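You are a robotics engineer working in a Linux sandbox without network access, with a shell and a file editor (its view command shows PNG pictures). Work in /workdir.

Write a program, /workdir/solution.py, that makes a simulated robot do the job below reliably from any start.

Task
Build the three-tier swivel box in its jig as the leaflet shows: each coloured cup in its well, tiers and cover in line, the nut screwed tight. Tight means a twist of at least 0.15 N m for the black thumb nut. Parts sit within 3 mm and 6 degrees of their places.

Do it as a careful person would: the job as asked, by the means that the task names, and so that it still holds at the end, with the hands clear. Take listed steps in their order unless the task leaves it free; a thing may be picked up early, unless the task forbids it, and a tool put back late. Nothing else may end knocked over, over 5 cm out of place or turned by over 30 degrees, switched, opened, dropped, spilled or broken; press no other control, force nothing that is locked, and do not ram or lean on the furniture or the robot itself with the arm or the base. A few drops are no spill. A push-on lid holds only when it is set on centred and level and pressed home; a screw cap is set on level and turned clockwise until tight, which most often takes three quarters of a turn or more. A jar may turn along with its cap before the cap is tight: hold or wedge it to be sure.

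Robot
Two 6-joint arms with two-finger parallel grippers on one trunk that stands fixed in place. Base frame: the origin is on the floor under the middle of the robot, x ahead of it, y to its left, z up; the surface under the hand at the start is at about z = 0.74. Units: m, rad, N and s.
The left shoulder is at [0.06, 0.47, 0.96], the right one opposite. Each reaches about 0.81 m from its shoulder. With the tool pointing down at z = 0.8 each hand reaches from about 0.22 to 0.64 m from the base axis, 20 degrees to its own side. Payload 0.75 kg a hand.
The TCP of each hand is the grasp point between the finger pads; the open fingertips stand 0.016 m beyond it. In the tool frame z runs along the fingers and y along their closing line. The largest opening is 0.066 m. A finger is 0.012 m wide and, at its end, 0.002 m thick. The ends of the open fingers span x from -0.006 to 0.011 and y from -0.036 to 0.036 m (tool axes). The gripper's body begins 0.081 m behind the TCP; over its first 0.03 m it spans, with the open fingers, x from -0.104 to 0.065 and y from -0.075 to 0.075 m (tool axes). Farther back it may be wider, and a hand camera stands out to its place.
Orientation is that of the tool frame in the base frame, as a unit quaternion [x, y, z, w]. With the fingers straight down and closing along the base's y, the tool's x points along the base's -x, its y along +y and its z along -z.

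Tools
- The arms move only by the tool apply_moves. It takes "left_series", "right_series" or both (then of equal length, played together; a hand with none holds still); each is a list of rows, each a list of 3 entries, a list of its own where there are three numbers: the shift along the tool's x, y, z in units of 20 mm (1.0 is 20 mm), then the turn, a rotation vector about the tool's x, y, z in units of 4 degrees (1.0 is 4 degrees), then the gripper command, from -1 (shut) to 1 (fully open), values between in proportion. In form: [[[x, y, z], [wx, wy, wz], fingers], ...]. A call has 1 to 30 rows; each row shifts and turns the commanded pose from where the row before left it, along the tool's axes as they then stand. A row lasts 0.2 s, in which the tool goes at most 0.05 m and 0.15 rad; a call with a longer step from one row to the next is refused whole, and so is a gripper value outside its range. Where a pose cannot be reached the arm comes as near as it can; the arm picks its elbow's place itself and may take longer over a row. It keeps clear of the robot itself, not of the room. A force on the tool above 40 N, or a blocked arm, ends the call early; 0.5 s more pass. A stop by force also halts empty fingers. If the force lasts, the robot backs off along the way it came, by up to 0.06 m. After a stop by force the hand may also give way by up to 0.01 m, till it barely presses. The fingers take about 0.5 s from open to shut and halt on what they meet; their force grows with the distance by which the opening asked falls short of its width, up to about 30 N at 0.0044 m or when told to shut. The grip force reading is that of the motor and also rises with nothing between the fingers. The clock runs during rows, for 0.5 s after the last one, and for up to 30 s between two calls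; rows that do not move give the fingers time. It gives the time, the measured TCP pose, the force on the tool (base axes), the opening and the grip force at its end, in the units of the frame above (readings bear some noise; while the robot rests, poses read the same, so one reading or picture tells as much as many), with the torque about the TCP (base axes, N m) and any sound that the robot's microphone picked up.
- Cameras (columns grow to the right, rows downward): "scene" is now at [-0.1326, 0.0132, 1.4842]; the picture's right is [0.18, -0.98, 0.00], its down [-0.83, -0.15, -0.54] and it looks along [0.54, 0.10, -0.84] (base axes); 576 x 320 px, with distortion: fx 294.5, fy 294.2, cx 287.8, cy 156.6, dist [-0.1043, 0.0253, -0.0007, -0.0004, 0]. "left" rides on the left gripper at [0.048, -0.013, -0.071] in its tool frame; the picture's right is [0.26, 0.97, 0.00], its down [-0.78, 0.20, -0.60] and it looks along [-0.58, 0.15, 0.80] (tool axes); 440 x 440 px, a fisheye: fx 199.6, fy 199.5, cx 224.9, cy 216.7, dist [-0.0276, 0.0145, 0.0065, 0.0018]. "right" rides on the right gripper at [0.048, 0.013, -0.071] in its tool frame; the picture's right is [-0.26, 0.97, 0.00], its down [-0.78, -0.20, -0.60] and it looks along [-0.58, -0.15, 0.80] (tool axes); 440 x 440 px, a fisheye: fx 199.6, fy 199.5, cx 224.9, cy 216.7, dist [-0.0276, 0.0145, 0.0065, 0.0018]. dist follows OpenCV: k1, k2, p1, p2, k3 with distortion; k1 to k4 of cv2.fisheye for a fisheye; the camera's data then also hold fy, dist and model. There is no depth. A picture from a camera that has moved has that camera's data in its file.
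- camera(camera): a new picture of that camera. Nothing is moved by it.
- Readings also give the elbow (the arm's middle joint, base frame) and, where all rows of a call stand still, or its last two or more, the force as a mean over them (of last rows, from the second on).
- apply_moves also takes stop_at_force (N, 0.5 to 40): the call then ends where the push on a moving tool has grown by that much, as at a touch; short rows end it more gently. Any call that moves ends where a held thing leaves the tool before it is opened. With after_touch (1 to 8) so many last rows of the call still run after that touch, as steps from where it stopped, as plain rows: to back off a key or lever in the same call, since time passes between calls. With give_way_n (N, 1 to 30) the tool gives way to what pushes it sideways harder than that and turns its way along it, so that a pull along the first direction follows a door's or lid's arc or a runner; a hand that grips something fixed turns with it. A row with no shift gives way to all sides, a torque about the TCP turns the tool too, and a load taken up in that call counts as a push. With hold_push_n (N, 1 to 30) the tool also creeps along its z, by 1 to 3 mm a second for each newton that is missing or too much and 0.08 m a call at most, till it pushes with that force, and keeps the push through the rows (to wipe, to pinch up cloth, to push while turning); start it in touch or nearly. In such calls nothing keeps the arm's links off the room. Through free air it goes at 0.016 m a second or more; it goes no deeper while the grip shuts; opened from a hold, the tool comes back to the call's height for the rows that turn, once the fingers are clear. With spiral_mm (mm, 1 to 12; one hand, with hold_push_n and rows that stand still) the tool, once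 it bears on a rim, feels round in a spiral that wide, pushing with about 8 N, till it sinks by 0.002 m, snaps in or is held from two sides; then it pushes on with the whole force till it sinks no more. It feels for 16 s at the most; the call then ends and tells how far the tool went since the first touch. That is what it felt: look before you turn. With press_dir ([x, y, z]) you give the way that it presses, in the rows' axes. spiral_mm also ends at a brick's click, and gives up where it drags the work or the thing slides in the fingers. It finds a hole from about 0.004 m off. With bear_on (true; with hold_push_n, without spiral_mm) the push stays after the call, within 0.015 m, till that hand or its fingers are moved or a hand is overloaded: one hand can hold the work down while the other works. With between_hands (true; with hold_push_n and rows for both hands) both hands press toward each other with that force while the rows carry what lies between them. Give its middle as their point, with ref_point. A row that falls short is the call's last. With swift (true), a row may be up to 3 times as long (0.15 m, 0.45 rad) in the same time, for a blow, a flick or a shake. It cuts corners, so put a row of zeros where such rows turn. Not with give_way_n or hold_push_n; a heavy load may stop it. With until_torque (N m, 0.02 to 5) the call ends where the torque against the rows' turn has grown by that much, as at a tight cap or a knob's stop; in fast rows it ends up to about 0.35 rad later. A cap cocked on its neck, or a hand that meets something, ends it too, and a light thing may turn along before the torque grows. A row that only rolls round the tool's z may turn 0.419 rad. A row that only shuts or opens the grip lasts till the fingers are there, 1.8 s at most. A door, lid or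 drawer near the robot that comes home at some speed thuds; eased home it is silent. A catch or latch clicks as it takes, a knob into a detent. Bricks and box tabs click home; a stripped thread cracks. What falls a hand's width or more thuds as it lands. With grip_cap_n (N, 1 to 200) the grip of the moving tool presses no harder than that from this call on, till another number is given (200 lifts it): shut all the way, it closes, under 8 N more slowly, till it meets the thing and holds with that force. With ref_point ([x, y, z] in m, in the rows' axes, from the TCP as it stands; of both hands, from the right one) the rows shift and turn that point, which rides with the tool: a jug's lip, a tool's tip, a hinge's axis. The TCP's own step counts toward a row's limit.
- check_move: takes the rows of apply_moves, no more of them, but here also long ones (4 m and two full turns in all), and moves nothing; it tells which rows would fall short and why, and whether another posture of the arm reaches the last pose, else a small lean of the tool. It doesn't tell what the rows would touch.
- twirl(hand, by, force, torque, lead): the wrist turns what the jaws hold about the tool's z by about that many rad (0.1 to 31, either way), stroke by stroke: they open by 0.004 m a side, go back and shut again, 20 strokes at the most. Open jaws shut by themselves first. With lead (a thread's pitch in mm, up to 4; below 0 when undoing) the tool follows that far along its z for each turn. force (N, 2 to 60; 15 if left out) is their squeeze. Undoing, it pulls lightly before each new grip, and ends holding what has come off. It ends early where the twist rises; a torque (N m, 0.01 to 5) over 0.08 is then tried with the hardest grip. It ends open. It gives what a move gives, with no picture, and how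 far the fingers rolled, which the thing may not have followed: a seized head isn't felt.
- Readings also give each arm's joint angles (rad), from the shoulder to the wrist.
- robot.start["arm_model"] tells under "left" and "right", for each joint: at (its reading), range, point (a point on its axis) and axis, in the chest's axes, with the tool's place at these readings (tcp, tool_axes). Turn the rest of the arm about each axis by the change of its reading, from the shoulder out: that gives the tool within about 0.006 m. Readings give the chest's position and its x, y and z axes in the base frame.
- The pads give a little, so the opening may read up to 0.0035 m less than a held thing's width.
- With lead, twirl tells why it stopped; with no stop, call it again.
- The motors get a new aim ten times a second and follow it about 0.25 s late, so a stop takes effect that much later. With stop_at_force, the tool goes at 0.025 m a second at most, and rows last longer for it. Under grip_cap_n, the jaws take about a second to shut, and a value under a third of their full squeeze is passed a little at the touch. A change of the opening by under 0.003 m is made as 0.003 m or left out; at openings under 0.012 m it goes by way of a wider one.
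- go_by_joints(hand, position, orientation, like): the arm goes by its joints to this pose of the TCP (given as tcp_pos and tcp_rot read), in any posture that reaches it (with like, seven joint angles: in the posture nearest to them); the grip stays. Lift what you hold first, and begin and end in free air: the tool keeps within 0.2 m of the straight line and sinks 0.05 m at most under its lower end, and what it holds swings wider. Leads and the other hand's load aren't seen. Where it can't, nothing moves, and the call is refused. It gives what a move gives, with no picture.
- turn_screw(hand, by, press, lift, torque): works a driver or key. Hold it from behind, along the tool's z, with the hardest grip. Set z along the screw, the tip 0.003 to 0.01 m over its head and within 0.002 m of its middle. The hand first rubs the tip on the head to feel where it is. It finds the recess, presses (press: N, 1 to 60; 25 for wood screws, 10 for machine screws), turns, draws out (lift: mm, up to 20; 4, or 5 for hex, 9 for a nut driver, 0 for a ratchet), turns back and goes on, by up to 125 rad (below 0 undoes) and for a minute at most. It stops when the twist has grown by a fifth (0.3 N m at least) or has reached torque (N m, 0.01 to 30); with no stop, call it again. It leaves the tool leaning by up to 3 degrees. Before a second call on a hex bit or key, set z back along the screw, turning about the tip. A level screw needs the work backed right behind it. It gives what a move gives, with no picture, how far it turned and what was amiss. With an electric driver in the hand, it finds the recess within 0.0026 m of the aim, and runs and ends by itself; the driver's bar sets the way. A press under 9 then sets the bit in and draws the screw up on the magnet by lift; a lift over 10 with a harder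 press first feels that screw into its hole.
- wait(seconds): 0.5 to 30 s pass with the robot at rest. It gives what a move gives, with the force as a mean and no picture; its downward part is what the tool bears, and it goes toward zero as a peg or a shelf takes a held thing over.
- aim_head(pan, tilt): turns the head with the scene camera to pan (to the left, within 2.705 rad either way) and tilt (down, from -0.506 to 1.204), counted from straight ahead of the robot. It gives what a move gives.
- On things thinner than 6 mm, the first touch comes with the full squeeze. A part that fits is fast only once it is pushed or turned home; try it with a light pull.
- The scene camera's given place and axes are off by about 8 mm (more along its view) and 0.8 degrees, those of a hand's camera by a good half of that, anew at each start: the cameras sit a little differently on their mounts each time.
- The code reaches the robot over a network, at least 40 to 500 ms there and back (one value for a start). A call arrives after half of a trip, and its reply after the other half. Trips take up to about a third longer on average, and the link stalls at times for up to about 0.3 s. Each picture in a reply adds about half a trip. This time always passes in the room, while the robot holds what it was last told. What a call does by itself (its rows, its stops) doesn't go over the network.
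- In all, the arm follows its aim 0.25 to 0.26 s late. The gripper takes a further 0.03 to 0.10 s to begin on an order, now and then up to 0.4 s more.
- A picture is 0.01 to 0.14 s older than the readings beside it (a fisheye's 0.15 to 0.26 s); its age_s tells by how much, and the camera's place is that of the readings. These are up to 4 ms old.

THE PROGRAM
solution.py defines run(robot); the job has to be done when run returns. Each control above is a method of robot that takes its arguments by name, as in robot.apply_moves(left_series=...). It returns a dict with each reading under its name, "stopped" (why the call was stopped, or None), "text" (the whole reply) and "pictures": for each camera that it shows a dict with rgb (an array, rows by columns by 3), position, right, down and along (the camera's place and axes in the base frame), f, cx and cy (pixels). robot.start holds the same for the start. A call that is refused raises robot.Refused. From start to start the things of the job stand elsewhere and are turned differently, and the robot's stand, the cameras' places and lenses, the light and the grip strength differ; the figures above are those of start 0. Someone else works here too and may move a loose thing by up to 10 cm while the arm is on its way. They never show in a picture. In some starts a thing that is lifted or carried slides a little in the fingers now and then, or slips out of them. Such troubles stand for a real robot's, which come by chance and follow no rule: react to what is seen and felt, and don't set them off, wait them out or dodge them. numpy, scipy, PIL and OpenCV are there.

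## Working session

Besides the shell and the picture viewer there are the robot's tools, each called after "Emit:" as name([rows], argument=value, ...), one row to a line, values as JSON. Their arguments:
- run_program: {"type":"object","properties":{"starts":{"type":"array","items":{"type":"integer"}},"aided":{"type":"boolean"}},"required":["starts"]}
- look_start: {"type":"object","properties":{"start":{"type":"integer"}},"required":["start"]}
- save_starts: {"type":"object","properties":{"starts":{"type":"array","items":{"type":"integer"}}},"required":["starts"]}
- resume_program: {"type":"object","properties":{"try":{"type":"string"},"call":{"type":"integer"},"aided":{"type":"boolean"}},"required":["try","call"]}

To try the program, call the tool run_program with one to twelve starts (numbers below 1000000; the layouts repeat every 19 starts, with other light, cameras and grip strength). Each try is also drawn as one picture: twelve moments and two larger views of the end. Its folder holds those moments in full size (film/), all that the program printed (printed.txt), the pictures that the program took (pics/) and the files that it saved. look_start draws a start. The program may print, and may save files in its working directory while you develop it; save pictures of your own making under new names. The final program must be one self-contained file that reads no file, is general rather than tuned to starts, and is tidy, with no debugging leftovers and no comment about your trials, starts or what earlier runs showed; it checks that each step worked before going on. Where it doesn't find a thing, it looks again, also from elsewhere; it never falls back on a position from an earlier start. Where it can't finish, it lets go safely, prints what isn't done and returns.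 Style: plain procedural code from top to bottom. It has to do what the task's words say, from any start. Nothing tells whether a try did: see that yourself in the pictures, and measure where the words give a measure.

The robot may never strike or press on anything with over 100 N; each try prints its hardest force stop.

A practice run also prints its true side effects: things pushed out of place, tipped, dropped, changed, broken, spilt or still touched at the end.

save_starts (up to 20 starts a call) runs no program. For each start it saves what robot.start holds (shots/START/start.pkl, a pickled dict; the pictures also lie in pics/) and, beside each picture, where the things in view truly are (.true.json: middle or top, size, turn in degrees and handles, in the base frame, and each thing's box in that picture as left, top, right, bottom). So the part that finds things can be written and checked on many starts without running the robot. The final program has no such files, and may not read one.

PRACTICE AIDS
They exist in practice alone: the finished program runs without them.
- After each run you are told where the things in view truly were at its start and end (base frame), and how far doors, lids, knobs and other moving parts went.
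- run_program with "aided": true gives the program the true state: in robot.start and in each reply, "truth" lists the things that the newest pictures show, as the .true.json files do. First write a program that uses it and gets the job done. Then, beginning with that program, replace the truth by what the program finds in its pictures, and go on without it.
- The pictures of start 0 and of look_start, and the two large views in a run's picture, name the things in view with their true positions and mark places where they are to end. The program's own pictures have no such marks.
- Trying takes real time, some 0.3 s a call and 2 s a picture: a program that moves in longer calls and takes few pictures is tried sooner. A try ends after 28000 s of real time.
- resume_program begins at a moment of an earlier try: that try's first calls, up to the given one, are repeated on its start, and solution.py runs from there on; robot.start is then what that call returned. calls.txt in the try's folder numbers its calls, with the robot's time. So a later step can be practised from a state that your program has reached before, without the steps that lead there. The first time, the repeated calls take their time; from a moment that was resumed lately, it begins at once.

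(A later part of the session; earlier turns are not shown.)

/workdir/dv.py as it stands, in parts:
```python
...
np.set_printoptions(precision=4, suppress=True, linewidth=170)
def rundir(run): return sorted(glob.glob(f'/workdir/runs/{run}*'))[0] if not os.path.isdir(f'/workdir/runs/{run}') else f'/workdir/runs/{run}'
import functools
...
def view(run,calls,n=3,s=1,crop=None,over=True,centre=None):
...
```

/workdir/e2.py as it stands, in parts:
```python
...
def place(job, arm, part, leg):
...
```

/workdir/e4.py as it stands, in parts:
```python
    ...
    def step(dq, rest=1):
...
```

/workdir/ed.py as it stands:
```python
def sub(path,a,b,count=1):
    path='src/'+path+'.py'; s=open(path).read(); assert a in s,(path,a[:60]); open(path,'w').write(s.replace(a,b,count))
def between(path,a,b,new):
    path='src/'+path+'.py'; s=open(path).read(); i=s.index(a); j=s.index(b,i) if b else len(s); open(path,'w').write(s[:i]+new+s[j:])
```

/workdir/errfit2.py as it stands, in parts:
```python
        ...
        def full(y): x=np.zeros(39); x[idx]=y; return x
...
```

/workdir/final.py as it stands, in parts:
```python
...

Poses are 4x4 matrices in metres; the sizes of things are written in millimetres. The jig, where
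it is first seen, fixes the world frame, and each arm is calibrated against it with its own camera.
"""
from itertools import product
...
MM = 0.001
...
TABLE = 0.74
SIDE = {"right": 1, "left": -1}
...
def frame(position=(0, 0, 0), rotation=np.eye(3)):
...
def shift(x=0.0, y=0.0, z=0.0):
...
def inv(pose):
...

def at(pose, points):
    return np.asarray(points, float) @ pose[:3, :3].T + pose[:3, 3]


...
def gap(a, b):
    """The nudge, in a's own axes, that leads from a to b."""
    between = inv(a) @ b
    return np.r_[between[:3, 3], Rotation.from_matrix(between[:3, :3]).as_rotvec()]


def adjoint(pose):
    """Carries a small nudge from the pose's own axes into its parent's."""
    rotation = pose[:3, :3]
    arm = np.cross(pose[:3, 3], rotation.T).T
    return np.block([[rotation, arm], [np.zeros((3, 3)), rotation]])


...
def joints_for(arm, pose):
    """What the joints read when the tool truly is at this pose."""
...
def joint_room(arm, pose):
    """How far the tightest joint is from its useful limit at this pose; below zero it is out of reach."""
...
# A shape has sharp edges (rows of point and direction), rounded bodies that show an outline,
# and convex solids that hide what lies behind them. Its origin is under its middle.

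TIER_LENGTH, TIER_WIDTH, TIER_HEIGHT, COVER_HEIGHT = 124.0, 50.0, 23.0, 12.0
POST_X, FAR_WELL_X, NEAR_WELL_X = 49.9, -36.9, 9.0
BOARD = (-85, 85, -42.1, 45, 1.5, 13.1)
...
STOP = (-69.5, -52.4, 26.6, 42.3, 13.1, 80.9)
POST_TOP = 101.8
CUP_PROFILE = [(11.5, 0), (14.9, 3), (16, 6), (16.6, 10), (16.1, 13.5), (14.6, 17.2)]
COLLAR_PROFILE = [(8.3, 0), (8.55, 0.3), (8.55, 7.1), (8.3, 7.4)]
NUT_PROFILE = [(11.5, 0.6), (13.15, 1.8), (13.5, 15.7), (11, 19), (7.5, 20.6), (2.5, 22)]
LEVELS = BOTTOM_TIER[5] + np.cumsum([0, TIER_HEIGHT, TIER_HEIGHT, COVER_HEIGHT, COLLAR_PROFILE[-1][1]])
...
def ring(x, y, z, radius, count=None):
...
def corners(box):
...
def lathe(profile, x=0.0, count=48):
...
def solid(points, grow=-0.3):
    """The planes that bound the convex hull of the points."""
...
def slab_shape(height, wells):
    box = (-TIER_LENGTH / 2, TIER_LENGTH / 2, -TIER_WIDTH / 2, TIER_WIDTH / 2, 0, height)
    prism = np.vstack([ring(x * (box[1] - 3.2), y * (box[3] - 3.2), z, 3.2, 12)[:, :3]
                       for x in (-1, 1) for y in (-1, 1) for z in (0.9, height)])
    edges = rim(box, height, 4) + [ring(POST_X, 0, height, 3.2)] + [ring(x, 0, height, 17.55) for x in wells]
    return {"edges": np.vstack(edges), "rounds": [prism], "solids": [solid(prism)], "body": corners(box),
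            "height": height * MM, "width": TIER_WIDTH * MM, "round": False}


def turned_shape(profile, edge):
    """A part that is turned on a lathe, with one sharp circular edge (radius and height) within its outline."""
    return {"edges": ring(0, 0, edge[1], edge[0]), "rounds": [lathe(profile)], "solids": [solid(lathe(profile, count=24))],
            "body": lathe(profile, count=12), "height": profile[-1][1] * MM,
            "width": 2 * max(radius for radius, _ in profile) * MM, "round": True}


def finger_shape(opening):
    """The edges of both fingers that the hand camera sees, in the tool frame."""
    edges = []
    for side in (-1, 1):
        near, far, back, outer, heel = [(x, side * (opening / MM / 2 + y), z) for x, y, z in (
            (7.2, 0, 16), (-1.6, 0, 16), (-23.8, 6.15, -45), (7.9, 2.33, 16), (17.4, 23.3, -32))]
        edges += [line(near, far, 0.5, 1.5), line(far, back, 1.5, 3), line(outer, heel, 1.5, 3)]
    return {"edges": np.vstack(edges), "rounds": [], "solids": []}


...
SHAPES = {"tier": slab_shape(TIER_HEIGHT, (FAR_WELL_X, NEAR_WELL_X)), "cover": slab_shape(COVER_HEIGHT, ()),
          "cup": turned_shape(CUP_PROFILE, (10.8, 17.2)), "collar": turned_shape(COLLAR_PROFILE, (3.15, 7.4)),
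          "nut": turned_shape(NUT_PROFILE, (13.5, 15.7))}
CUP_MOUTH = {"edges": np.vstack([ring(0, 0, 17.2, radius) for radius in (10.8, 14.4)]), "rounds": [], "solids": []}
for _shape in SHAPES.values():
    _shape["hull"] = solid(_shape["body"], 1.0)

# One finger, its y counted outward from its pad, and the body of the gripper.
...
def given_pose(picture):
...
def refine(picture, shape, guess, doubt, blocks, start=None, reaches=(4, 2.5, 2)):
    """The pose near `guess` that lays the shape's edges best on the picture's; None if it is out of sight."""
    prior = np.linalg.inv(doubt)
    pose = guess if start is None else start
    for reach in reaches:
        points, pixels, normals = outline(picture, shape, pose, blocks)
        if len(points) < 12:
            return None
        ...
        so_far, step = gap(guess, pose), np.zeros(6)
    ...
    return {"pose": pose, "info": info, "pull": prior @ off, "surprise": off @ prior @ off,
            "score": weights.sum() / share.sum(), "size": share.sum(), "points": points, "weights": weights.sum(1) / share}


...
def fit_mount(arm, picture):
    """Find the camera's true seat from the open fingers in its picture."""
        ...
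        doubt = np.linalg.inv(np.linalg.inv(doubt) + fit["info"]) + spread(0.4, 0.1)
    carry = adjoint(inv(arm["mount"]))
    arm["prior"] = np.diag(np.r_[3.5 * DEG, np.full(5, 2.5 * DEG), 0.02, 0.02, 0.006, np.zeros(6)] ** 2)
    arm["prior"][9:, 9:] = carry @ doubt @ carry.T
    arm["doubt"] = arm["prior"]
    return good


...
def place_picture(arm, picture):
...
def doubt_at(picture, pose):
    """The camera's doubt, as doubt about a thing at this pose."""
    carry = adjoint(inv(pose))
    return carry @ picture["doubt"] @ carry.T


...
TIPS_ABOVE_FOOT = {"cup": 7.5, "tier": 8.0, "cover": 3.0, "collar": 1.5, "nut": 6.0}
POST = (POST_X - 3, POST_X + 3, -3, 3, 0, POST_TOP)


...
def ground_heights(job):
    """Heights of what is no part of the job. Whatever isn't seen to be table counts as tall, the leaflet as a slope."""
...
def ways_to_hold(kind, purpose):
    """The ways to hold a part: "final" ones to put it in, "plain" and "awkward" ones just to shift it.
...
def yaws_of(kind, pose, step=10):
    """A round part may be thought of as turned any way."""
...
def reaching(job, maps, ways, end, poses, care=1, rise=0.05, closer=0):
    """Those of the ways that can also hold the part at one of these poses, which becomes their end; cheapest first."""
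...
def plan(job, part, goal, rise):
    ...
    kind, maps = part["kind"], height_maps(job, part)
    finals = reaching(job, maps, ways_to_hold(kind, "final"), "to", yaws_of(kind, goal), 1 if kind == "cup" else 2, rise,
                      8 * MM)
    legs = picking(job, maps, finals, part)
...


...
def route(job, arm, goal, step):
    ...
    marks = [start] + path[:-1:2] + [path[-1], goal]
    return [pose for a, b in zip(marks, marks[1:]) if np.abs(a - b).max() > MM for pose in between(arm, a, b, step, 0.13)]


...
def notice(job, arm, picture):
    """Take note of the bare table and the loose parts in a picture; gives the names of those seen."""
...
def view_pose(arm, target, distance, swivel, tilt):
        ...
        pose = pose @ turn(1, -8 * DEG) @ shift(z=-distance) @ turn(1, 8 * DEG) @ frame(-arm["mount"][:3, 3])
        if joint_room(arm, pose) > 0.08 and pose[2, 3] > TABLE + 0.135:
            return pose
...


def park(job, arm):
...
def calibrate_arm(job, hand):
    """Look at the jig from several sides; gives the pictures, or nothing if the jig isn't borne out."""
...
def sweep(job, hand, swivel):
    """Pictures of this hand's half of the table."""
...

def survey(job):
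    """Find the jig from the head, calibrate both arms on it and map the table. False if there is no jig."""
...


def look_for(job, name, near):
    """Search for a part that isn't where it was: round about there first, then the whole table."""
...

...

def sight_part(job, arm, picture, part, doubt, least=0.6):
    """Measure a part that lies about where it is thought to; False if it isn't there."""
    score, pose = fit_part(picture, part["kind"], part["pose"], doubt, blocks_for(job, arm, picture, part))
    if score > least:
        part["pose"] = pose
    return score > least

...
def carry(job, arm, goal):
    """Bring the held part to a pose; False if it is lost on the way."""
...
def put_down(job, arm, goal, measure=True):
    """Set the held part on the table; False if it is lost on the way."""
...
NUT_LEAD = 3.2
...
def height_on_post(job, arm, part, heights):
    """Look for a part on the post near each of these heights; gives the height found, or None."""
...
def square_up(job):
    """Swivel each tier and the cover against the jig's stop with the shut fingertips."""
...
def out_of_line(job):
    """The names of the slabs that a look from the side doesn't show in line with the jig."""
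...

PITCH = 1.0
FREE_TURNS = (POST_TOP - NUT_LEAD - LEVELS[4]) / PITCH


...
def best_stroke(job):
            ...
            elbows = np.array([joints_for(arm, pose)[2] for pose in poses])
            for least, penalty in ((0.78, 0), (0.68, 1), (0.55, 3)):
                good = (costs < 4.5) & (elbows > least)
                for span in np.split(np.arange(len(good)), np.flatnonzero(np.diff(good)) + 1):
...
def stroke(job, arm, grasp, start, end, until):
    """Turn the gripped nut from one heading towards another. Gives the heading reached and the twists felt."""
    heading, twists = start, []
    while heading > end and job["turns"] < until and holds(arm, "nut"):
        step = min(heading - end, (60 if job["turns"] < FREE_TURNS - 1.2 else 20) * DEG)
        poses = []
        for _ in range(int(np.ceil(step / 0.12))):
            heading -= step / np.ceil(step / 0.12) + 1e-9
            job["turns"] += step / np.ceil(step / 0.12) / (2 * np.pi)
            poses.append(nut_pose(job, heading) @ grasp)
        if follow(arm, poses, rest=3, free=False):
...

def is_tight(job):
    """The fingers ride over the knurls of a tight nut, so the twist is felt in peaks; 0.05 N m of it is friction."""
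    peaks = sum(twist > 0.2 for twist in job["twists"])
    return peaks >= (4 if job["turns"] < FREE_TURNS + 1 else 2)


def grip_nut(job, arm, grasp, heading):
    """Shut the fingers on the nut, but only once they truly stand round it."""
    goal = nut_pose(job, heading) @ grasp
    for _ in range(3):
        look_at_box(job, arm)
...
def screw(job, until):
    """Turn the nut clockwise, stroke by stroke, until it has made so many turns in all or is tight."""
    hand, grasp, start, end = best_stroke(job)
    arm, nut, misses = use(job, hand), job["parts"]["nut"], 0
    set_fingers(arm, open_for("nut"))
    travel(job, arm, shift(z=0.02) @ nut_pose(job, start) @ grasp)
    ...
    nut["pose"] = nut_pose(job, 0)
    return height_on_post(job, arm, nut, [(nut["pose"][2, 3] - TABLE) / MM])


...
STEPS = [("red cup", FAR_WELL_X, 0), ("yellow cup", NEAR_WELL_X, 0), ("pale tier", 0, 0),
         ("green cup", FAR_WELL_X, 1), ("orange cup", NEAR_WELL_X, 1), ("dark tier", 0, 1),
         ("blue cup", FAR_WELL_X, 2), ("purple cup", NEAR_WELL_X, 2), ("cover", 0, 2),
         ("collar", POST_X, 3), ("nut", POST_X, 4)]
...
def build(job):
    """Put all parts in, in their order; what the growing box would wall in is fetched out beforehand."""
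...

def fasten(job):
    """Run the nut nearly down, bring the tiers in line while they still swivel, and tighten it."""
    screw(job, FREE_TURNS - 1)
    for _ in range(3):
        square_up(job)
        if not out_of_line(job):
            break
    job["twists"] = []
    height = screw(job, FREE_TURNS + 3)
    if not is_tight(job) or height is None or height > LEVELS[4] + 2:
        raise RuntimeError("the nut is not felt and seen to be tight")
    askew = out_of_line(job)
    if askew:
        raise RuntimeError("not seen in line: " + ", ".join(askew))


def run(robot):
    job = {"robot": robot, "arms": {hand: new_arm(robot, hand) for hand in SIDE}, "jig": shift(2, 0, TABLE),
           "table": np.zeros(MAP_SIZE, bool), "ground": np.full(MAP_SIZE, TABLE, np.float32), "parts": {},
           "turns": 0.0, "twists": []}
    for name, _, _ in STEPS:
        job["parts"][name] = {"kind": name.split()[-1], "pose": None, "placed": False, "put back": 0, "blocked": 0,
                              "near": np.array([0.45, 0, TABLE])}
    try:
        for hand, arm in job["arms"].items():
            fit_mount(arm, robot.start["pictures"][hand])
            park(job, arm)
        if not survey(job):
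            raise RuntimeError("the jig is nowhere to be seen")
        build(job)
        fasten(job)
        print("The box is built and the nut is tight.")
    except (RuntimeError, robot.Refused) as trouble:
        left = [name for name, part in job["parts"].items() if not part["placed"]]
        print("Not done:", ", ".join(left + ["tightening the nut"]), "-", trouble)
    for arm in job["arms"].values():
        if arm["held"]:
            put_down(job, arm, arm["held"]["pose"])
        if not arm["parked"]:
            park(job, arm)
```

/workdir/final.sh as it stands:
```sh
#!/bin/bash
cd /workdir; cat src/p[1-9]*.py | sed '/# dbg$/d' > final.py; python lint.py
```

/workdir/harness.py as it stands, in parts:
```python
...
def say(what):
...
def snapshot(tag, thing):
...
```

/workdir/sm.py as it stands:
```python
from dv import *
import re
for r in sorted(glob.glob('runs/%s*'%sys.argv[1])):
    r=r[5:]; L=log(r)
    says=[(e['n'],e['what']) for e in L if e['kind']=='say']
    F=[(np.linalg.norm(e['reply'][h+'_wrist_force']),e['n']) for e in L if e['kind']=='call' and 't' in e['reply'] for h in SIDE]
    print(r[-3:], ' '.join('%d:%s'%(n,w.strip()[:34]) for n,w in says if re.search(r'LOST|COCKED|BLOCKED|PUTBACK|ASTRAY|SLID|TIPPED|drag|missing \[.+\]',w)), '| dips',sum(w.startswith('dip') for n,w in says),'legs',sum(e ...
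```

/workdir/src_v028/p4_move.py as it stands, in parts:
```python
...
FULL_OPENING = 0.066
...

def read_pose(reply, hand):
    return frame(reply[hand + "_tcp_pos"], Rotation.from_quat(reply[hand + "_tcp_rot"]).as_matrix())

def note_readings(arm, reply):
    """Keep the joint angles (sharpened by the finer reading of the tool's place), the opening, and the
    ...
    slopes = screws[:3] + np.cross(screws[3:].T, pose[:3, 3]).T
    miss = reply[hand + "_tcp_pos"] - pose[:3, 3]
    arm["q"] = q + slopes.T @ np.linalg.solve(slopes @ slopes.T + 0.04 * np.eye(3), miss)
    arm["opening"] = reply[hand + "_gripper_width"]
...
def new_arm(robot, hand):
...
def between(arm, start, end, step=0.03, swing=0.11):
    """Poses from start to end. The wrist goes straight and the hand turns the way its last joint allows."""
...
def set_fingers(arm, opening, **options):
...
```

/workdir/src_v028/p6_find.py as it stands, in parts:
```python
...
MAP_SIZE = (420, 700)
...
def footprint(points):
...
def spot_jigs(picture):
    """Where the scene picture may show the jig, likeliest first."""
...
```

```bash
cd /workdir; python - <<'E'
from ed import *
sub('p1_frames','''    between = inv(a) @ b
    return np.r_[between[:3, 3], Rotation.from_matrix(between[:3, :3]).as_rotvec()]''','''    step = inv(a) @ b
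    return np.r_[step[:3, 3], Rotation.from_matrix(step[:3, :3]).as_rotvec()]''')
sub('p1_frames','''    arm = np.cross(pose[:3, 3], rotation.T).T
    return np.block([[rotation, arm], [np.zeros((3, 3)), rotation]])''','''    lever = np.cross(pose[:3, 3], rotation.T).T
    return np.block([[rotation, lever], [np.zeros((3, 3)), rotation]])''')
sub('p1_frames','''def at(pose, points):
''','''def at(pose, points):
    """Points given in a pose's own frame, in its parent's."""
''')
sub('p1_frames','''Poses are 4x4 matrices in metres; the sizes of things are written in millimetres. The jig, where
it is first seen, fixes the world frame, and each arm is calibrated against it with its own camera.
''','''The head camera finds the jig, which fixes the world frame. Each arm is calibrated against the jig
with its own camera, and the hand cameras map the table. The parts then go in one by one in the
leaflet's order, each measured where it lies, in the fingers and in its place. At last the tiers
are swivelled against the jig's stop and the nut is screwed tight.

Poses are 4x4 matrices in metres; the sizes of things are written in millimetres.
''')
# shapes
sub('p2_shapes','''# and convex solids that hide what lies behind them. Its origin is under its middle.
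''','''# and convex solids that hide what lies behind them. Its origin is under its middle.
# A box is (x from, x to, y from, y to, z from, z to); a profile is a list of (radius, height).
''')
sub('p2_shapes','''POST_TOP = 101.8
''','''POST_TOP = 101.8
POST = (POST_X - 3, POST_X + 3, -3, 3, 0, POST_TOP)
''')
sub('p7_plan','''POST = (POST_X - 3, POST_X + 3, -3, 3, 0, POST_TOP)
''','')
sub('p2_shapes','''    return {"edges": np.vstack(edges), "rounds": [prism], "solids": [solid(prism)], "body": corners(box),
            "height": height * MM, "width": TIER_WIDTH * MM, "round": False}''','''    return {"edges": np.vstack(edges), "rounds": [prism], "solids": [solid(prism)], "body": corners(box),
            "hull": solid(corners(box), 1), "height": height * MM, "width": TIER_WIDTH * MM, "round": False}''')
between('p2_shapes','''    return {"edges": ring(0, 0, edge[1]''','''def finger_shape''','''    body = lathe(profile, count=12)
    return {"edges": ring(0, 0, edge[1], edge[0]), "rounds": [lathe(profile)], "body": body, "hull": solid(body, 1),
            "solids": [solid(lathe(profile, count=24))], "height": profile[-1][1] * MM,
            "width": 2 * max(radius for radius, _ in profile) * MM, "round": True}


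''')
sub('p2_shapes','''for _shape in SHAPES.values():
    _shape["hull"] = solid(_shape["body"], 1.0)
''','')
sub('p3_track','''            "score": weights.sum() / share.sum(), "size": share.sum(), "points": points, "weights": weights.sum(1) / share}''','''            "weights": weights.sum(1) / share,  # dbg
            "score": weights.sum() / share.sum(), "size": share.sum(), "points": points}''')
# moving
between('p4_move','def read_pose','def note_readings','')
sub('p4_move','''    miss = reply[hand + "_tcp_pos"] - pose[:3, 3]
    arm["q"] = q + slopes.T @ np.linalg.solve(slopes @ slopes.T + 0.04 * np.eye(3), miss)''','''    rest = reply[hand + "_tcp_pos"] - pose[:3, 3]
    arm["q"] = q + slopes.T @ np.linalg.solve(slopes @ slopes.T + 0.04 * np.eye(3), rest)''')
s=open('src/p4_move.py').read(); open('src/p4_move.py','w').write(s.rstrip('\n')+'\n\n\n')
sub('p5_calib','''    carry = adjoint(inv(arm["mount"]))
''','''    into_camera = adjoint(inv(arm["mount"]))
''')
sub('p5_calib','carry @ doubt @ carry.T\n    arm["doubt"] = arm["prior"]\n    return good\n','into_camera @ doubt @ into_camera.T\n    arm["doubt"] = arm["prior"]\n')
sub('p5_calib','''    carry = adjoint(inv(pose))
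    return carry @ picture["doubt"] @ carry.T''','''    into_pose = adjoint(inv(pose))
    return into_pose @ picture["doubt"] @ into_pose.T''')
s=open('src/p6_find.py').read().replace('least','threshold'); open('src/p6_find.py','w').write(s.rstrip('\n')+'\n\n\n')
sub('p6_find','''    for kinds, height, threshold in ((("tier", "cover"), 10, 0.6), (("cup", "nut"), 11, 0.6), (("collar",), 5, 0.55)):''','''    for kinds, height, fill in ((("tier", "cover"), 10, 0.6), (("cup", "nut"), 11, 0.6), (("collar",), 5, 0.55)):''')
sub('p6_find','size[1], yaws, threshold):','size[1], yaws, fill):')
sub('p9a_hand','doubt, least=0.6):','doubt, threshold=0.6):')
sub('p9a_hand','if score > least:','if score > threshold:')
sub('p9a_hand','return score > least','return score > threshold')
sub('p9c_nut','for least, penalty in','for bend, penalty in')
sub('p9c_nut','(elbows > least)','(elbows > bend)')
sub('p7_plan','''    finals = reaching(job, maps, ways_to_hold(kind, "final"), "to", yaws_of(kind, goal), 1 if kind == "cup" else 2, rise,
                      8 * MM)''','''    finals = reaching(job, maps, ways_to_hold(kind, "final"), "to", yaws_of(kind, goal),
                      care=1 if kind == "cup" else 2, rise=rise, closer=8 * MM)''')
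sub('p7_plan','''    return [pose for a, b in zip(marks, marks[1:]) if np.abs(a - b).max() > MM for pose in between(arm, a, b, step, 0.13)]''','''    return [pose for a, b in zip(marks, marks[1:]) if np.abs(a - b).max() > MM
            for pose in between(arm, a, b, step, 0.13)]''')
sub('p8_look','if joint_room(arm, pose) > 0.08 and pose[2, 3] > TABLE + 0.135:','if joint_room(arm, pose) > 0.08 and joints_for(arm, pose)[2] > 0.7 and pose[2, 3] > TABLE + 0.135:')
# nut
sub('p9c_nut','''PITCH = 1.0
''','''PITCH = 1.0
TIGHT, WRIST_FRICTION = 0.15, 0.05
''')
sub('p9c_nut','''Gives the heading reached and the twists felt."""
    heading, twists = start, []''','''Gives the heading reached."""
    heading = start''')
sub('p9c_nut','''        poses = []
        for _ in range(int(np.ceil(step / 0.12))):
            heading -= step / np.ceil(step / 0.12) + 1e-9
            job["turns"] += step / np.ceil(step / 0.12) / (2 * np.pi)
''','''        poses, count = [], int(np.ceil(step / 0.12))
        for _ in range(count):
            heading -= step / count + 1e-9
            job["turns"] += step / count / (2 * np.pi)
''')
between('p9c_nut','def is_tight','def grip_nut','''def is_tight(job):
    """The fingers ride over the knurls of a tight nut, so its twist is felt in peaks, and each sets it firmer.

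    It counts as tight after several peaks, and once the fingers have gone on for about a turn since the first.
    """
    peaks = np.flatnonzero(np.array(job["twists"]) > TIGHT + WRIST_FRICTION)
    return len(peaks) >= 3 and len(job["twists"]) - peaks[0] > 20


''')
sub('p9c_nut','''until it has made so many turns in all or is tight."""''','''until it has made so many turns in all or is tight.

    Gives the height at which it is then seen.
    """''')
sub('p9c_nut','''    return height_on_post(job, arm, nut, [(nut["pose"][2, 3] - TABLE) / MM])
''','''    height = height_on_post(job, arm, nut, [(nut["pose"][2, 3] - TABLE) / MM, POST_TOP - NUT_LEAD])
    if height is None:
        raise RuntimeError("the nut is no longer seen on the post")
    return height


def run_down(job):
    """Screw the nut to within a turn of the collar, and see that it has come down that far."""
    for _ in range(3):
        height = screw(job, FREE_TURNS - 1)
        if height < LEVELS[4] + PITCH + 3:
            return
        job["turns"] = (POST_TOP - NUT_LEAD - height) / PITCH
    raise RuntimeError("the nut does not run down its thread")
''')
between('p9d_task','def fasten',None,'''def fasten(job):
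    """Run the nut nearly down, bring the tiers in line while they still swivel, and tighten it."""
    snapshot("fasten", job)  # dbg
    run_down(job)
    for _ in range(3):
        square_up(job)
        if not out_of_line(job):
            break
    snapshot("tighten", job)  # dbg
    job["twists"] = []
    if screw(job, FREE_TURNS + 4) > LEVELS[4] + 2.5 or not is_tight(job):
        raise RuntimeError("the nut is not felt and seen to be tight")
    job["tight"] = True
    askew = out_of_line(job)
    if askew:
        raise RuntimeError("not seen in line: " + ", ".join(askew))


def let_go(job, arm):
    """Set down what the hand still holds, open it and take it clear."""
    try:
        if arm["held"]:
            put_down(job, arm, arm["held"]["pose"])
        if not arm["parked"]:
            set_fingers(arm, FULL_OPENING)
            park(job, arm)
    except (RuntimeError, job["robot"].Refused) as trouble:
        print(f"The {arm['hand']} hand is not clear: {trouble}.")


def run(robot):
    job = {"robot": robot, "arms": {hand: new_arm(robot, hand) for hand in SIDE}, "jig": shift(2, 0, TABLE),
           "table": np.zeros(MAP_SIZE, bool), "ground": np.full(MAP_SIZE, TABLE, np.float32), "parts": {},
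           "turns": 0.0, "twists": [], "tight": False}
    for name, _, _ in STEPS:
        job["parts"][name] = {"kind": name.split()[-1], "pose": None, "placed": False, "put back": 0, "blocked": 0,
                              "near": np.array([0.45, 0, TABLE])}
    try:
        for hand, arm in job["arms"].items():
            fit_mount(arm, robot.start["pictures"][hand])
            park(job, arm)
        survey(job)
        snapshot("surveyed", job)  # dbg
        say("missing %s" % [name for name, part in job["parts"].items() if part["pose"] is None])  # dbg
        build(job)
        fasten(job)
        print("The box is built and the nut is tight.")
    except Exception as trouble:
        snapshot("trouble", job)  # dbg
        print(traceback.format_exc()[-700:])  # dbg
        left = [f"putting in the {name}" for name, part in job["parts"].items() if not part["placed"]]
        left.append("lining up the tiers" if job["tight"] else "tightening the nut")
        print(f"Stopped: {trouble}. Not done: {', '.join(left)}.")
    for arm in job["arms"].values():
        let_go(job, arm)
''')
between('p8_look','def survey','def look_for','''def map_table(job):
    """Calibrate both arms on the jig and take stock of the table; False if the jig isn't where it is thought to be."""
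    pictures = {}
    for arm in job["arms"].values():
        arm.update(errors=np.zeros(15), sightings=[], doubt=arm["prior"])
    for hand in job["arms"]:
        pictures[hand] = calibrate_arm(job, hand)
        if not pictures[hand]:
            return False
        pictures[hand] += list(sweep(job, hand, 0))
    for hand, arm in job["arms"].items():
        for picture in pictures[hand][::-1]:
            place_picture(arm, picture)
            notice(job, arm, picture)
    cv2.fillConvexPoly(job["table"].view(np.uint8), footprint(at(job["jig"], corners(BOARD))), 1)
    job["ground"] = ground_heights(job)
    return True


def survey(job):
    """Look for the jig with the head camera until the hand cameras bear it out."""
    robot = job["robot"]
    for pan, tilt in ((0, 0.9), (0.15, 1.0), (-0.15, 0.8)):
        robot.aim_head(pan=pan, tilt=tilt)
        robot.wait(seconds=0.5)
        scene = dict(robot.camera(camera="scene")["pictures"]["scene"])
        scene["pose"] = given_pose(scene)
        for _, pose in spot_jigs(scene)[:2]:
            job["jig"] = pose
            if map_table(job):
                return
        for arm in job["arms"].values():
            park(job, arm)
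    raise RuntimeError("the jig is nowhere to be seen")


''')
s=open('dv.py').read().replace("def rundir","def read_pose(reply,hand): return frame(reply[hand+'_tcp_pos'],Rotation.from_quat(reply[hand+'_tcp_rot']).as_matrix())\ndef rundir",1); open('dv.py','w').write(s)
E
./final.sh; ./mk.sh; sed -n '/^def between/,/^def rows_to/p' final.py | head -3
```

```text
unused set()
let_go shadow  unused  undefined {'trouble'}
run shadow  unused  undefined {'trouble'}
long [] lines 1921
no doc ['frame', 'shift', 'inv', 'wrap', 'yaw_of', 'lean_of', 'upright', 'apart', 'shoulder', 'tool', 'line', 'ring', 'rim', 'uprights', 'corners', 'lathe', 'jig_shape', 'slab_shape', 'in_view', 'given_pose', 'new_arm', 'go_by_joints', 'move', 'set_fingers', 'place_picture', 'cells', 'footprint', 'disc', 'unlike_table', 'colour_at', 'hand_cloud', 'part_cloud', 'lift_needed', 'open_for', 'cheapest', 'least', 'parking_pose', 'park', 'holds', 'pick', 'release', 'hole_of', 'run']
def between(arm, start, end, step=0.03, swing=0.11):
    """Poses from start to end. The wrist goes straight and the hand turns the way its last joint allows."""
    wrists = [at(pose, (0, 0, -WRIST_TO_TCP)) for pose in (start, end)]
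```

Emit:
run_program(starts=[1001,1002,1003,1004,1005,1006,1007,1008,1009,1010,1011,1012], aided=true)

```text
start 1001: the program ran to its end; ended at 577 s after 248 calls; force stops 0; side effects: none; picture: runs/033_start1001/film.png
truly, at the start (base frame, m): pale tier middle [0.343, -0.087, 0.751], turned -37.0 degrees; dark tier middle [0.479, -0.405, 0.751], turned 91.0 degrees; swivel cover middle [0.364, -0.291, 0.746], turned 103.0 degrees; little lacquered cup middle [0.244, -0.092, 0.748], turned -12.0 degrees; little lacquered cup middle [0.386, 0.094, 0.748], turned 69.0 degrees; little lacquered cup middle [0.245, 0.181, 0.748], turned 176.0 degrees; little lacquered cup middle [0.39, 0.196, 0.748], turned 147.0 degrees; little lacquered cup middle [0.355, 0.031, 0.748], turned -175.0 degrees; little lacquered cup middle [0.458, 0.077, 0.748], turned -3.0 degrees; brass collar middle [0.273, -0.259, 0.744], turned -17.0 degrees; black thumb nut middle [0.331, -0.182, 0.752], turned 160.0 degrees; bottom tier middle [0.45, -0.12, 0.793], turned -90.0 degrees; leaflet middle [0.657, -0.037, 0.873], turned -98.0 degrees
truly, at the end (base frame, m): pale tier middle [0.45, -0.119, 0.778], turned -89.0 degrees; dark tier middle [0.479, -0.405, 0.751], turned 91.0 degrees; swivel cover middle [0.364, -0.291, 0.746], turned 103.0 degrees; little lacquered cup middle [0.449, -0.082, 0.779], turned -78.0 degrees; little lacquered cup middle [0.449, -0.128, 0.779], turned 147.0 degrees; little lacquered cup middle [0.355, 0.031, 0.748], turned -175.0 degrees; little lacquered cup middle [0.458, 0.077, 0.748], turned -3.0 degrees; brass collar middle [0.273, -0.259, 0.744], turned -17.0 degrees; black thumb nut middle [0.331, -0.182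, 0.752], turned 160.0 degrees; grooved post middle [0.5, -0.612, 0.797], turned -90.0 degrees; grooved post middle [0.5, -0.677, 0.797], turned 0.0 degrees; stepped roof middle [0.35, -0.74, 0.769], turned -90.0 degrees
truly, parts that move: door lever turns from 0 (shut) to 40 (open) degrees: -0 at the start, -0 to -0 on the way, -0 at the end
Traceback (most recent call last):
  File "solution.py", line 1946, in run
    build(job)
    ~~~~~^^^^^
  File "solution.py", line 1899, in build
    install(job, name, x, level)
    ~~~~~~~^^^^^^^^^^^^^^^^^^^^^
  File "solution.py", line 1872, in install
    part = find(job, name)
  File "solution.py", line 1819, in find
    raise RuntimeError(f"the {name} is nowhere to be seen")
RuntimeError: the dark tier is nowhere to be seen

Stopped: the dark tier is nowhere to be seen. Not done: putting in the dark tier, putting in the blue cup, putting in the purple cup, putting in the cover, putting in the collar, putting in the nut, tightening the nut.
calls 248 t 577.1 cpu 105

start 1002: the simulator could not run this start; take another

start 1003: the program ran to its end; ended at 1014 s after 541 calls; force stops 2, the hardest at 40 N; side effects: none; picture: runs/033_start1003/film.png
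truly, at the start (base frame, m): pale tier middle [0.465, 0.194, 0.751], turned -66.0 degrees; dark tier middle [0.485, -0.317, 0.751], turned -97.0 degrees; swivel cover middle [0.375, -0.118, 0.746], turned -88.0 degrees; little lacquered cup middle [0.36, 0.078, 0.748], turned -66.0 degrees; little lacquered cup middle [0.541, 0.079, 0.748], turned 14.0 degrees; little lacquered cup middle [0.265, 0.007, 0.748], turned 21.0 degrees; little lacquered cup middle [0.404, 0.318, 0.748], turned -67.0 degrees; little lacquered cup middle [0.359, 0.215, 0.748], turned 106.0 degrees; little lacquered cup middle [0.33, 0.353, 0.748], turned -56.0 degrees; brass collar middle [0.531, -0.12, 0.744], turned 49.0 degrees; black thumb nut middle [0.303, -0.239, 0.752], turned 89.0 degrees; bottom tier middle [0.45, -0.02, 0.793], turned -90.0 degrees; leaflet middle [0.677, -0.061, 0.873], turned -89.0 degrees
truly, at the end (base frame, m): pale tier middle [0.45, -0.02, 0.778], turned -90.0 degrees; dark tier middle [0.45, -0.02, 0.801], turned -90.0 degrees; swivel cover middle [0.45, -0.019, 0.819], turned -90.0 degrees; little lacquered cup middle [0.449, 0.018, 0.802], turned 95.0 degrees; little lacquered cup middle [0.449, -0.028, 0.802], turned -38.0 degrees; brass collar middle [0.45, -0.069, 0.829], turned 71.0 degrees; black thumb nut middle [0.45, -0.07, 0.845], turned 85.0 degrees; grooved post middle [0.5, -0.512, 0.797], turned -90.0 degrees; stepped roof middle [0.35, -0.64, 0.769], turned -90.0 degrees; grooved post middle [0.5, -0.578, 0.797], turned 0.0 degrees; grooved post middle [0.5, -0.642, 0.797], turned -90.0 degrees; post holder middle [0.5, -0.61, 0.75], turned -90.0 degrees
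truly, parts that move: door lever turns from 0 (shut) to 40 (open) degrees: -0 at the start, -0 to -0 on the way, -0 at the end
!! 515 stopped in row 5 (right hand): the force on the tool passed its limit  []
!! 526 stopped in row 5 (right hand): the force on the tool passed its limit  []
The box is built and the nut is tight.
calls 541 t 1013.6 cpu 95

start 1004: the simulator could not run this start; take another

start 1005: the program ran to its end; ended at 1085 s after 539 calls; force stops 0; side effects: none; picture: runs/033_start1005/film.png
truly, at the start (base frame, m): pale tier middle [0.548, 0.206, 0.751], turned 91.0 degrees; dark tier middle [0.487, -0.31, 0.751], turned -162.0 degrees; swivel cover middle [0.351, -0.188, 0.746], turned -3.0 degrees; little lacquered cup middle [0.314, 0.169, 0.748], turned 96.0 degrees; little lacquered cup middle [0.334, 0.286, 0.748], turned -134.0 degrees; little lacquered cup middle [0.368, -0.001, 0.748], turned -37.0 degrees; little lacquered cup middle [0.331, 0.079, 0.748], turned -101.0 degrees; little lacquered cup middle [0.341, -0.101, 0.748], turned 53.0 degrees; little lacquered cup middle [0.552, 0.054, 0.748], turned -59.0 degrees; brass collar middle [0.481, 0.073, 0.744], turned 171.0 degrees; black thumb nut middle [0.312, -0.279, 0.752], turned 19.0 degrees; bottom tier middle [0.5, -0.07, 0.793], turned -90.0 degrees
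truly, at the end (base frame, m): pale tier middle [0.5, -0.07, 0.778], turned -91.0 degrees; dark tier middle [0.5, -0.07, 0.801], turned -90.0 degrees; swivel cover middle [0.5, -0.07, 0.819], turned -90.0 degrees; brass collar middle [0.5, -0.119, 0.829], turned 145.0 degrees; black thumb nut middle [0.5, -0.12, 0.845], turned -64.0 degrees; grooved post middle [0.55, -0.562, 0.797], turned -90.0 degrees; stepped roof middle [0.4, -0.69, 0.769], turned -90.0 degrees; grooved post middle [0.55, -0.628, 0.797], turned 0.0 degrees
truly, parts that move: door lever turns from 0 (shut) to 40 (open) degrees: -0 at the start, -0 to -0 on the way, -0 at the end
The box is built and the nut is tight.
calls 539 t 1084.5 cpu 95

start 1006: the program did not end by itself; ended at 80 s after 38 calls; force stops 0; side effects: none; picture: runs/033_start1006/film.png
truly, at the start (base frame, m): pale tier middle [0.483, -0.011, 0.751], turned -90.0 degrees; dark tier middle [0.546, -0.325, 0.751], turned -92.0 degrees; swivel cover middle [0.318, -0.294, 0.746], turned 171.0 degrees; little lacquered cup middle [0.317, -0.088, 0.748], turned 171.0 degrees; little lacquered cup middle [0.254, 0.029, 0.748], turned -100.0 degrees; little lacquered cup middle [0.424, 0.319, 0.748], turned -124.0 degrees; little lacquered cup middle [0.307, 0.21, 0.748], turned 30.0 degrees; little lacquered cup middle [0.233, -0.046, 0.748], turned -126.0 degrees; little lacquered cup middle [0.4, 0.154, 0.748], turned -16.0 degrees; brass collar middle [0.392, -0.187, 0.744], turned 153.0 degrees; black thumb nut middle [0.33, 0.145, 0.752], turned -58.0 degrees; bottom tier middle [0.4, -0.02, 0.793], turned -90.0 degrees; leaflet middle [0.63, 0.006, 0.873], turned -88.0 degrees
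truly, at the end (base frame, m): pale tier middle [0.483, -0.011, 0.751], turned -90.0 degrees; dark tier middle [0.546, -0.325, 0.751], turned -92.0 degrees; swivel cover middle [0.318, -0.294, 0.746], turned 171.0 degrees; little lacquered cup middle [0.317, -0.088, 0.748], turned 171.0 degrees; little lacquered cup middle [0.254, 0.029, 0.748], turned -100.0 degrees; little lacquered cup middle [0.424, 0.319, 0.748], turned -124.0 degrees; little lacquered cup middle [0.307, 0.21, 0.748], turned 30.0 degrees; little lacquered cup middle [0.233, -0.046, 0.748], turned -126.0 degrees; little lacquered cup middle [0.4, 0.154, 0.748], turned -16.0 degrees; brass collar middle [0.392, -0.187, 0.744], turned 153.0 degrees; black thumb nut middle [0.33, 0.145, 0.752], turned -58.0 degrees; grooved post middle [0.45, -0.512, 0.797], turned -90.0 degrees; grooved post middle [0.45, -0.577, 0.797], turned 0.0 degrees; stepped roof middle [0.3, -0.64, 0.769], turned -90.0 degrees; bottom tier middle [0.4, -0.02, 0.793], turned -90.0 degrees; grooved post middle [0.45, -0.642, 0.797], turned -90.0 degrees
truly, parts that move: door lever turns from 0 (shut) to 40 (open) degrees: -0 at the start, -0 to -0 on the way, -0 at the end

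start 1007: the program ran to its end; ended at 1025 s after 531 calls; force stops 0; side effects: none; picture: runs/033_start1007/film.png
truly, at the start (base frame, m): pale tier middle [0.544, 0.073, 0.751], turned 164.0 degrees; dark tier middle [0.498, -0.336, 0.751], turned -18.0 degrees; swivel cover middle [0.369, -0.339, 0.746], turned -113.0 degrees; little lacquered cup middle [0.593, -0.182, 0.748], turned -72.0 degrees; little lacquered cup middle [0.42, 0.304, 0.748], turned -126.0 degrees; little lacquered cup middle [0.414, -0.169, 0.748], turned -60.0 degrees; little lacquered cup middle [0.492, -0.238, 0.748], turned -30.0 degrees; little lacquered cup middle [0.373, 0.193, 0.748], turned 122.0 degrees; little lacquered cup middle [0.356, -0.072, 0.748], turned 14.0 degrees; brass collar middle [0.408, -0.094, 0.744], turned -38.0 degrees; black thumb nut middle [0.312, -0.178, 0.752], turned 66.0 degrees; bottom tier middle [0.5, -0.07, 0.793], turned -90.0 degrees
truly, at the end (base frame, m): pale tier middle [0.5, -0.07, 0.778], turned -91.0 degrees; dark tier middle [0.5, -0.07, 0.801], turned -90.0 degrees; swivel cover middle [0.5, -0.07, 0.819], turned -90.0 degrees; brass collar middle [0.5, -0.119, 0.829], turned -10.0 degrees; black thumb nut middle [0.5, -0.12, 0.845], turned 2.0 degrees; grooved post middle [0.55, -0.562, 0.797], turned -90.0 degrees; stepped roof middle [0.4, -0.69, 0.769], turned -90.0 degrees; grooved post middle [0.55, -0.627, 0.797], turned 0.0 degrees
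truly, parts that move: door lever turns from 0 (shut) to 40 (open) degrees: -0 at the start, -0 to -0 on the way, -0 at the end
The box is built and the nut is tight.
calls 531 t 1025.3 cpu 97

start 1008: the program ran to its end; ended at 1052 s after 517 calls; force stops 0; side effects: none; picture: runs/033_start1008/film.png
truly, at the start (base frame, m): pale tier middle [0.555, 0.292, 0.751], turned -112.0 degrees; dark tier middle [0.505, -0.261, 0.751], turned -76.0 degrees; swivel cover middle [0.344, -0.334, 0.746], turned -8.0 degrees; little lacquered cup middle [0.356, -0.002, 0.748], turned -107.0 degrees; little lacquered cup middle [0.308, 0.286, 0.748], turned -23.0 degrees; little lacquered cup middle [0.254, -0.109, 0.748], turned -98.0 degrees; little lacquered cup middle [0.259, -0.046, 0.748], turned 6.0 degrees; little lacquered cup middle [0.539, 0.114, 0.748], turned -115.0 degrees; little lacquered cup middle [0.354, 0.086, 0.748], turned -98.0 degrees; brass collar middle [0.468, -0.147, 0.744], turned -6.0 degrees; black thumb nut middle [0.341, -0.149, 0.752], turned 163.0 degrees; bottom tier middle [0.45, -0.02, 0.793], turned -90.0 degrees; leaflet middle [0.69, -0.004, 0.873], turned -90.0 degrees
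truly, at the end (base frame, m): pale tier middle [0.45, -0.02, 0.778], turned -91.0 degrees; dark tier middle [0.45, -0.02, 0.801], turned -91.0 degrees; swivel cover middle [0.45, -0.02, 0.819], turned -90.0 degrees; little lacquered cup middle [0.45, 0.016, 0.802], turned -102.0 degrees; little lacquered cup middle [0.45, -0.03, 0.802], turned -105.0 degrees; brass collar middle [0.449, -0.07, 0.829], turned -11.0 degrees; black thumb nut middle [0.45, -0.07, 0.845], turned -151.0 degrees; grooved post middle [0.5, -0.512, 0.797], turned -90.0 degrees; stepped roof middle [0.35, -0.64, 0.769], turned -90.0 degrees; grooved post middle [0.5, -0.578, 0.797], turned 0.0 degrees; grooved post middle [0.5, -0.642, 0.797], turned -90.0 degrees; post holder middle [0.5, -0.61, 0.75], turned -90.0 degrees
The box is built and the nut is tight.
calls 517 t 1052.0 cpu 96

start 1009: the simulator could not run this start; take another

start 1010: the program ran to its end; ended at 1176 s after 535 calls; force stops 0; side effects: none; picture: runs/033_start1010/film.png
truly, at the start (base frame, m): pale tier middle [0.426, 0.249, 0.751], turned -21.0 degrees; dark tier middle [0.537, -0.331, 0.751], turned 8.0 degrees; swivel cover middle [0.392, -0.318, 0.746], turned 44.0 degrees; little lacquered cup middle [0.396, 0.092, 0.748], turned -22.0 degrees; little lacquered cup middle [0.262, 0.144, 0.748], turned 31.0 degrees; little lacquered cup middle [0.541, 0.036, 0.748], turned 23.0 degrees; little lacquered cup middle [0.275, -0.083, 0.748], turned -30.0 degrees; little lacquered cup middle [0.287, 0.207, 0.748], turned 85.0 degrees; little lacquered cup middle [0.502, 0.16, 0.748], turned -6.0 degrees; brass collar middle [0.543, -0.067, 0.744], turned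 136.0 degrees; black thumb nut middle [0.362, -0.172, 0.752], turned 104.0 degrees; bottom tier middle [0.45, -0.07, 0.793], turned -90.0 degrees; leaflet middle [0.688, -0.065, 0.873], turned -91.0 degrees
truly, at the end (base frame, m): pale tier middle [0.45, -0.069, 0.778], turned -90.0 degrees; dark tier middle [0.45, -0.07, 0.801], turned -91.0 degrees; swivel cover middle [0.45, -0.07, 0.819], turned -90.0 degrees; brass collar middle [0.449, -0.12, 0.829], turned 8.0 degrees; black thumb nut middle [0.449, -0.12, 0.845], turned 65.0 degrees; grooved post middle [0.5, -0.562, 0.797], turned -90.0 degrees; stepped roof middle [0.35, -0.69, 0.769], turned -90.0 degrees; grooved post middle [0.5, -0.628, 0.797], turned 0.0 degrees; grooved post middle [0.5, -0.692, 0.797], turned -90.0 degrees
truly, parts that move: door lever turns from 0 (shut) to 40 (open) degrees: -0 at the start, -0 to -0 on the way, -0 at the end
The box is built and the nut is tight.
calls 535 t 1175.6 cpu 97

start 1011: the program ran to its end; ended at 498 s after 231 calls; force stops 0; side effects: none; picture: runs/033_start1011/film.png
truly, at the start (base frame, m): pale tier middle [0.518, 0.229, 0.751], turned -88.0 degrees; dark tier middle [0.632, -0.188, 0.751], turned -110.0 degrees; swivel cover middle [0.528, -0.234, 0.746], turned 100.0 degrees; little lacquered cup middle [0.461, -0.008, 0.748], turned 9.0 degrees; little lacquered cup middle [0.357, 0.113, 0.748], turned 172.0 degrees; little lacquered cup middle [0.722, 0.327, 0.748], turned 132.0 degrees; little lacquered cup middle [0.42, 0.24, 0.748], turned -52.0 degrees; little lacquered cup middle [0.436, 0.067, 0.748], turned -145.0 degrees; little lacquered cup middle [0.402, 0.185, 0.748], turned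 93.0 degrees; black thumb nut middle [0.411, -0.173, 0.752], turned 179.0 degrees; bottom tier middle [0.55, 0.03, 0.793], turned -90.0 degrees
truly, at the end (base frame, m): pale tier middle [0.551, 0.03, 0.83], turned -91.0 degrees; dark tier middle [0.632, -0.188, 0.751], turned -110.0 degrees; swivel cover middle [0.528, -0.234, 0.746], turned 100.0 degrees; little lacquered cup middle [0.551, 0.068, 0.757], turned 51.0 degrees; little lacquered cup middle [0.551, 0.021, 0.757], turned -131.0 degrees; little lacquered cup middle [0.722, 0.327, 0.748], turned 132.0 degrees; little lacquered cup middle [0.42, 0.24, 0.748], turned -52.0 degrees; little lacquered cup middle [0.436, 0.067, 0.748], turned -145.0 degrees; little lacquered cup middle [0.402, 0.185, 0.748], turned 93.0 degrees; brass collar middle [0.644, 0.115, 0.744], turned 153.0 degrees; black thumb nut middle [0.411, -0.173, 0.752], turned 179.0 degrees; stepped roof middle [0.45, -0.59, 0.769], turned -90.0 degrees; grooved post middle [0.6, -0.462, 0.797], turned -90.0 degrees; grooved post middle [0.6, -0.528, 0.797], turned 0.0 degrees
truly, parts that move: door lever turns from 0 (shut) to 40 (open) degrees: -0 at the start, -0 to -0 on the way, -0 at the end
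Traceback (most recent call last):
  File "solution.py", line 1946, in run
    build(job)
    ~~~~~^^^^^
  File "solution.py", line 1899, in build
    install(job, name, x, level)
    ~~~~~~~^^^^^^^^^^^^^^^^^^^^^
  File "solution.py", line 1872, in install
    part = find(job, name)
  File "solution.py", line 1819, in find
    raise RuntimeError(f"the {name} is nowhere to be seen")
RuntimeError: the pale tier is nowhere to be seen

Stopped: the pale tier is nowhere to be seen. Not done: putting in the pale tier, putting in the green cup, putting in the orange cup, putting in the dark tier, putting in the blue cup, putting in the purple cup, putting in the cover, putting in the collar, putting in the nut, tightening the nut.
calls 231 t 497.4 cpu 107

start 1012: the program ran to its end; ended at 1065 s after 553 calls; force stops 0; side effects: none; picture: runs/033_start1012/film.png
truly, at the start (base frame, m): pale tier middle [0.578, 0.077, 0.751], turned -135.0 degrees; dark tier middle [0.681, -0.395, 0.751], turned -139.0 degrees; swivel cover middle [0.59, -0.273, 0.746], turned -9.0 degrees; little lacquered cup middle [0.622, 0.206, 0.748], turned 92.0 degrees; little lacquered cup middle [0.461, 0.089, 0.748], turned -151.0 degrees; little lacquered cup middle [0.471, -0.196, 0.748], turned 170.0 degrees; little lacquered cup middle [0.338, 0.174, 0.748], turned 15.0 degrees; little lacquered cup middle [0.35, -0.001, 0.748], turned 22.0 degrees; little lacquered cup middle [0.463, -0.121, 0.748], turned -53.0 degrees; brass collar middle [0.342, -0.178, 0.744], turned -167.0 degrees; black thumb nut middle [0.447, -0.306, 0.752], turned -179.0 degrees; bottom tier middle [0.55, -0.12, 0.793], turned -90.0 degrees
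truly, at the end (base frame, m): pale tier middle [0.55, -0.12, 0.778], turned -91.0 degrees; dark tier middle [0.55, -0.12, 0.801], turned -91.0 degrees; swivel cover middle [0.55, -0.12, 0.819], turned -91.0 degrees; little lacquered cup middle [0.55, -0.083, 0.756], turned 42.0 degrees; little lacquered cup middle [0.55, -0.129, 0.756], turned 121.0 degrees; little lacquered cup middle [0.55, -0.084, 0.802], turned 3.0 degrees; little lacquered cup middle [0.55, -0.13, 0.802], turned -43.0 degrees; black thumb nut middle [0.55, -0.17, 0.845], turned -22.0 degrees
truly, parts that move: door lever turns from 0 (shut) to 40 (open) degrees: -0 at the start, -0 to -0 on the way, -0 at the end
!! 519 stopped in row 5 (right hand): the held thing left the tool; the comma []
The box is built and the nut is tight.
calls 553 t 1065.3 cpu 101
```

```bash
cd /workdir; sed -i 's/r\[-3:\]/r.split("start")[1]/' sm.py t28.py; python sm.py 033; python t28.py 033
```

```text
1001 38:missing ['dark tier'] | dips 2 legs 7 F31@31Traceback (most recent call last):
  File "/workdir/sm.py", line 4, in <module>
    r=r[5:]; L=log(r)
               ~~~^^^
  File "/workdir/dv.py", line 11, in log
    def log(run): return pickle.load(open(rundir(run)+'/log.pkl','rb'))
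                                     ~~~~^^^^^^^^^^^^^^^^^^^^^^^^^^^^^
FileNotFoundError: [Errno 2] No such file or directory: '/workdir/runs/033_start1002/log.pkl'
Traceback (most recent call last):
  File "/workdir/t28.py", line 4, in <module>
    r=r[5:]; L=log(r)
               ~~~^^^
  File "/workdir/dv.py", line 11, in log
    def log(run): return pickle.load(open(rundir(run)+'/log.pkl','rb'))
                                     ~~~~^^^^^^^^^^^^^^^^^^^^^^^^^^^^^
FileNotFoundError: [Errno 2] No such file or directory: '/workdir/runs/033_start1002/log.pkl'
```

```bash
cd /workdir; ls runs/033_start1006 runs/033_start1002 runs/033_start1004; cat runs/033_start1006/printed.txt | tail -5; tail -3 runs/033_start1006/calls.txt; free -m; df -h . | tail -1; du -sh runs; uptime; ps aux --sort=-%cpu | head -5 | cut -c1-150; ls -la --time-style=full-iso runs | grep 033 | cut -c30-
```

```text
runs/033_start1002:
pics
printed.txt
solution.py

runs/033_start1004:
pics
printed.txt
solution.py

runs/033_start1006:
calls.txt
film
film.png
pics
printed.txt
solution.py
36 76.4 s camera
37 79.5 s apply_moves
38 79.5 s camera
               total        used        free      shared  buff/cache   available
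Mem:            3984         332        3233          13         654        3651
Swap:              0           0           0
/dev/vda        252G  6.0G   76G   8% /
4.4G	runs
 19:24:12 up  9:20,  0 users,  load average: 0.20, 0.31, 2.60
USER       PID %CPU %MEM    VSZ   RSS TTY      STAT START   TIME COMMAND
root         1  0.6  0.3  66232 14008 ?        S<Ll 10:03   3:28 /process_api --firecracker-init --addr 0.0.0.0:2024 --max-ws-buffer-size 32768 --bloc
root     18962  0.4  0.0      0     0 ?        I    18:55   0:08 [kdamond.0]
root        51  0.1  0.0      0     0 ?        S    10:03   0:48 [kswapd0]
6 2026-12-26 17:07:36.915020330 +0000 028_start281
6 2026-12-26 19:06:26.055361148 +0000 033_start1001
6 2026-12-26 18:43:32.359295477 +0000 033_start1002
6 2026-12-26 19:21:48.691405256 +0000 033_start1003
6 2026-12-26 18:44:03.579296969 +0000 033_start1004
6 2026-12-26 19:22:44.967407946 +0000 033_start1005
6 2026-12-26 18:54:00.691325515 +0000 033_start1006
6 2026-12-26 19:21:55.463405579 +0000 033_start1007
6 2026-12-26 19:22:08.199406188 +0000 033_start1008
6 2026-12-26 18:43:31.703295445 +0000 033_start1009
6 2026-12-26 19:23:36.007410386 +0000 033_start1010
6 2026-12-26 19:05:04.247357237 +0000 033_start1011
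6 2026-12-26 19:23:40.239410588 +0000 033_start1012
```

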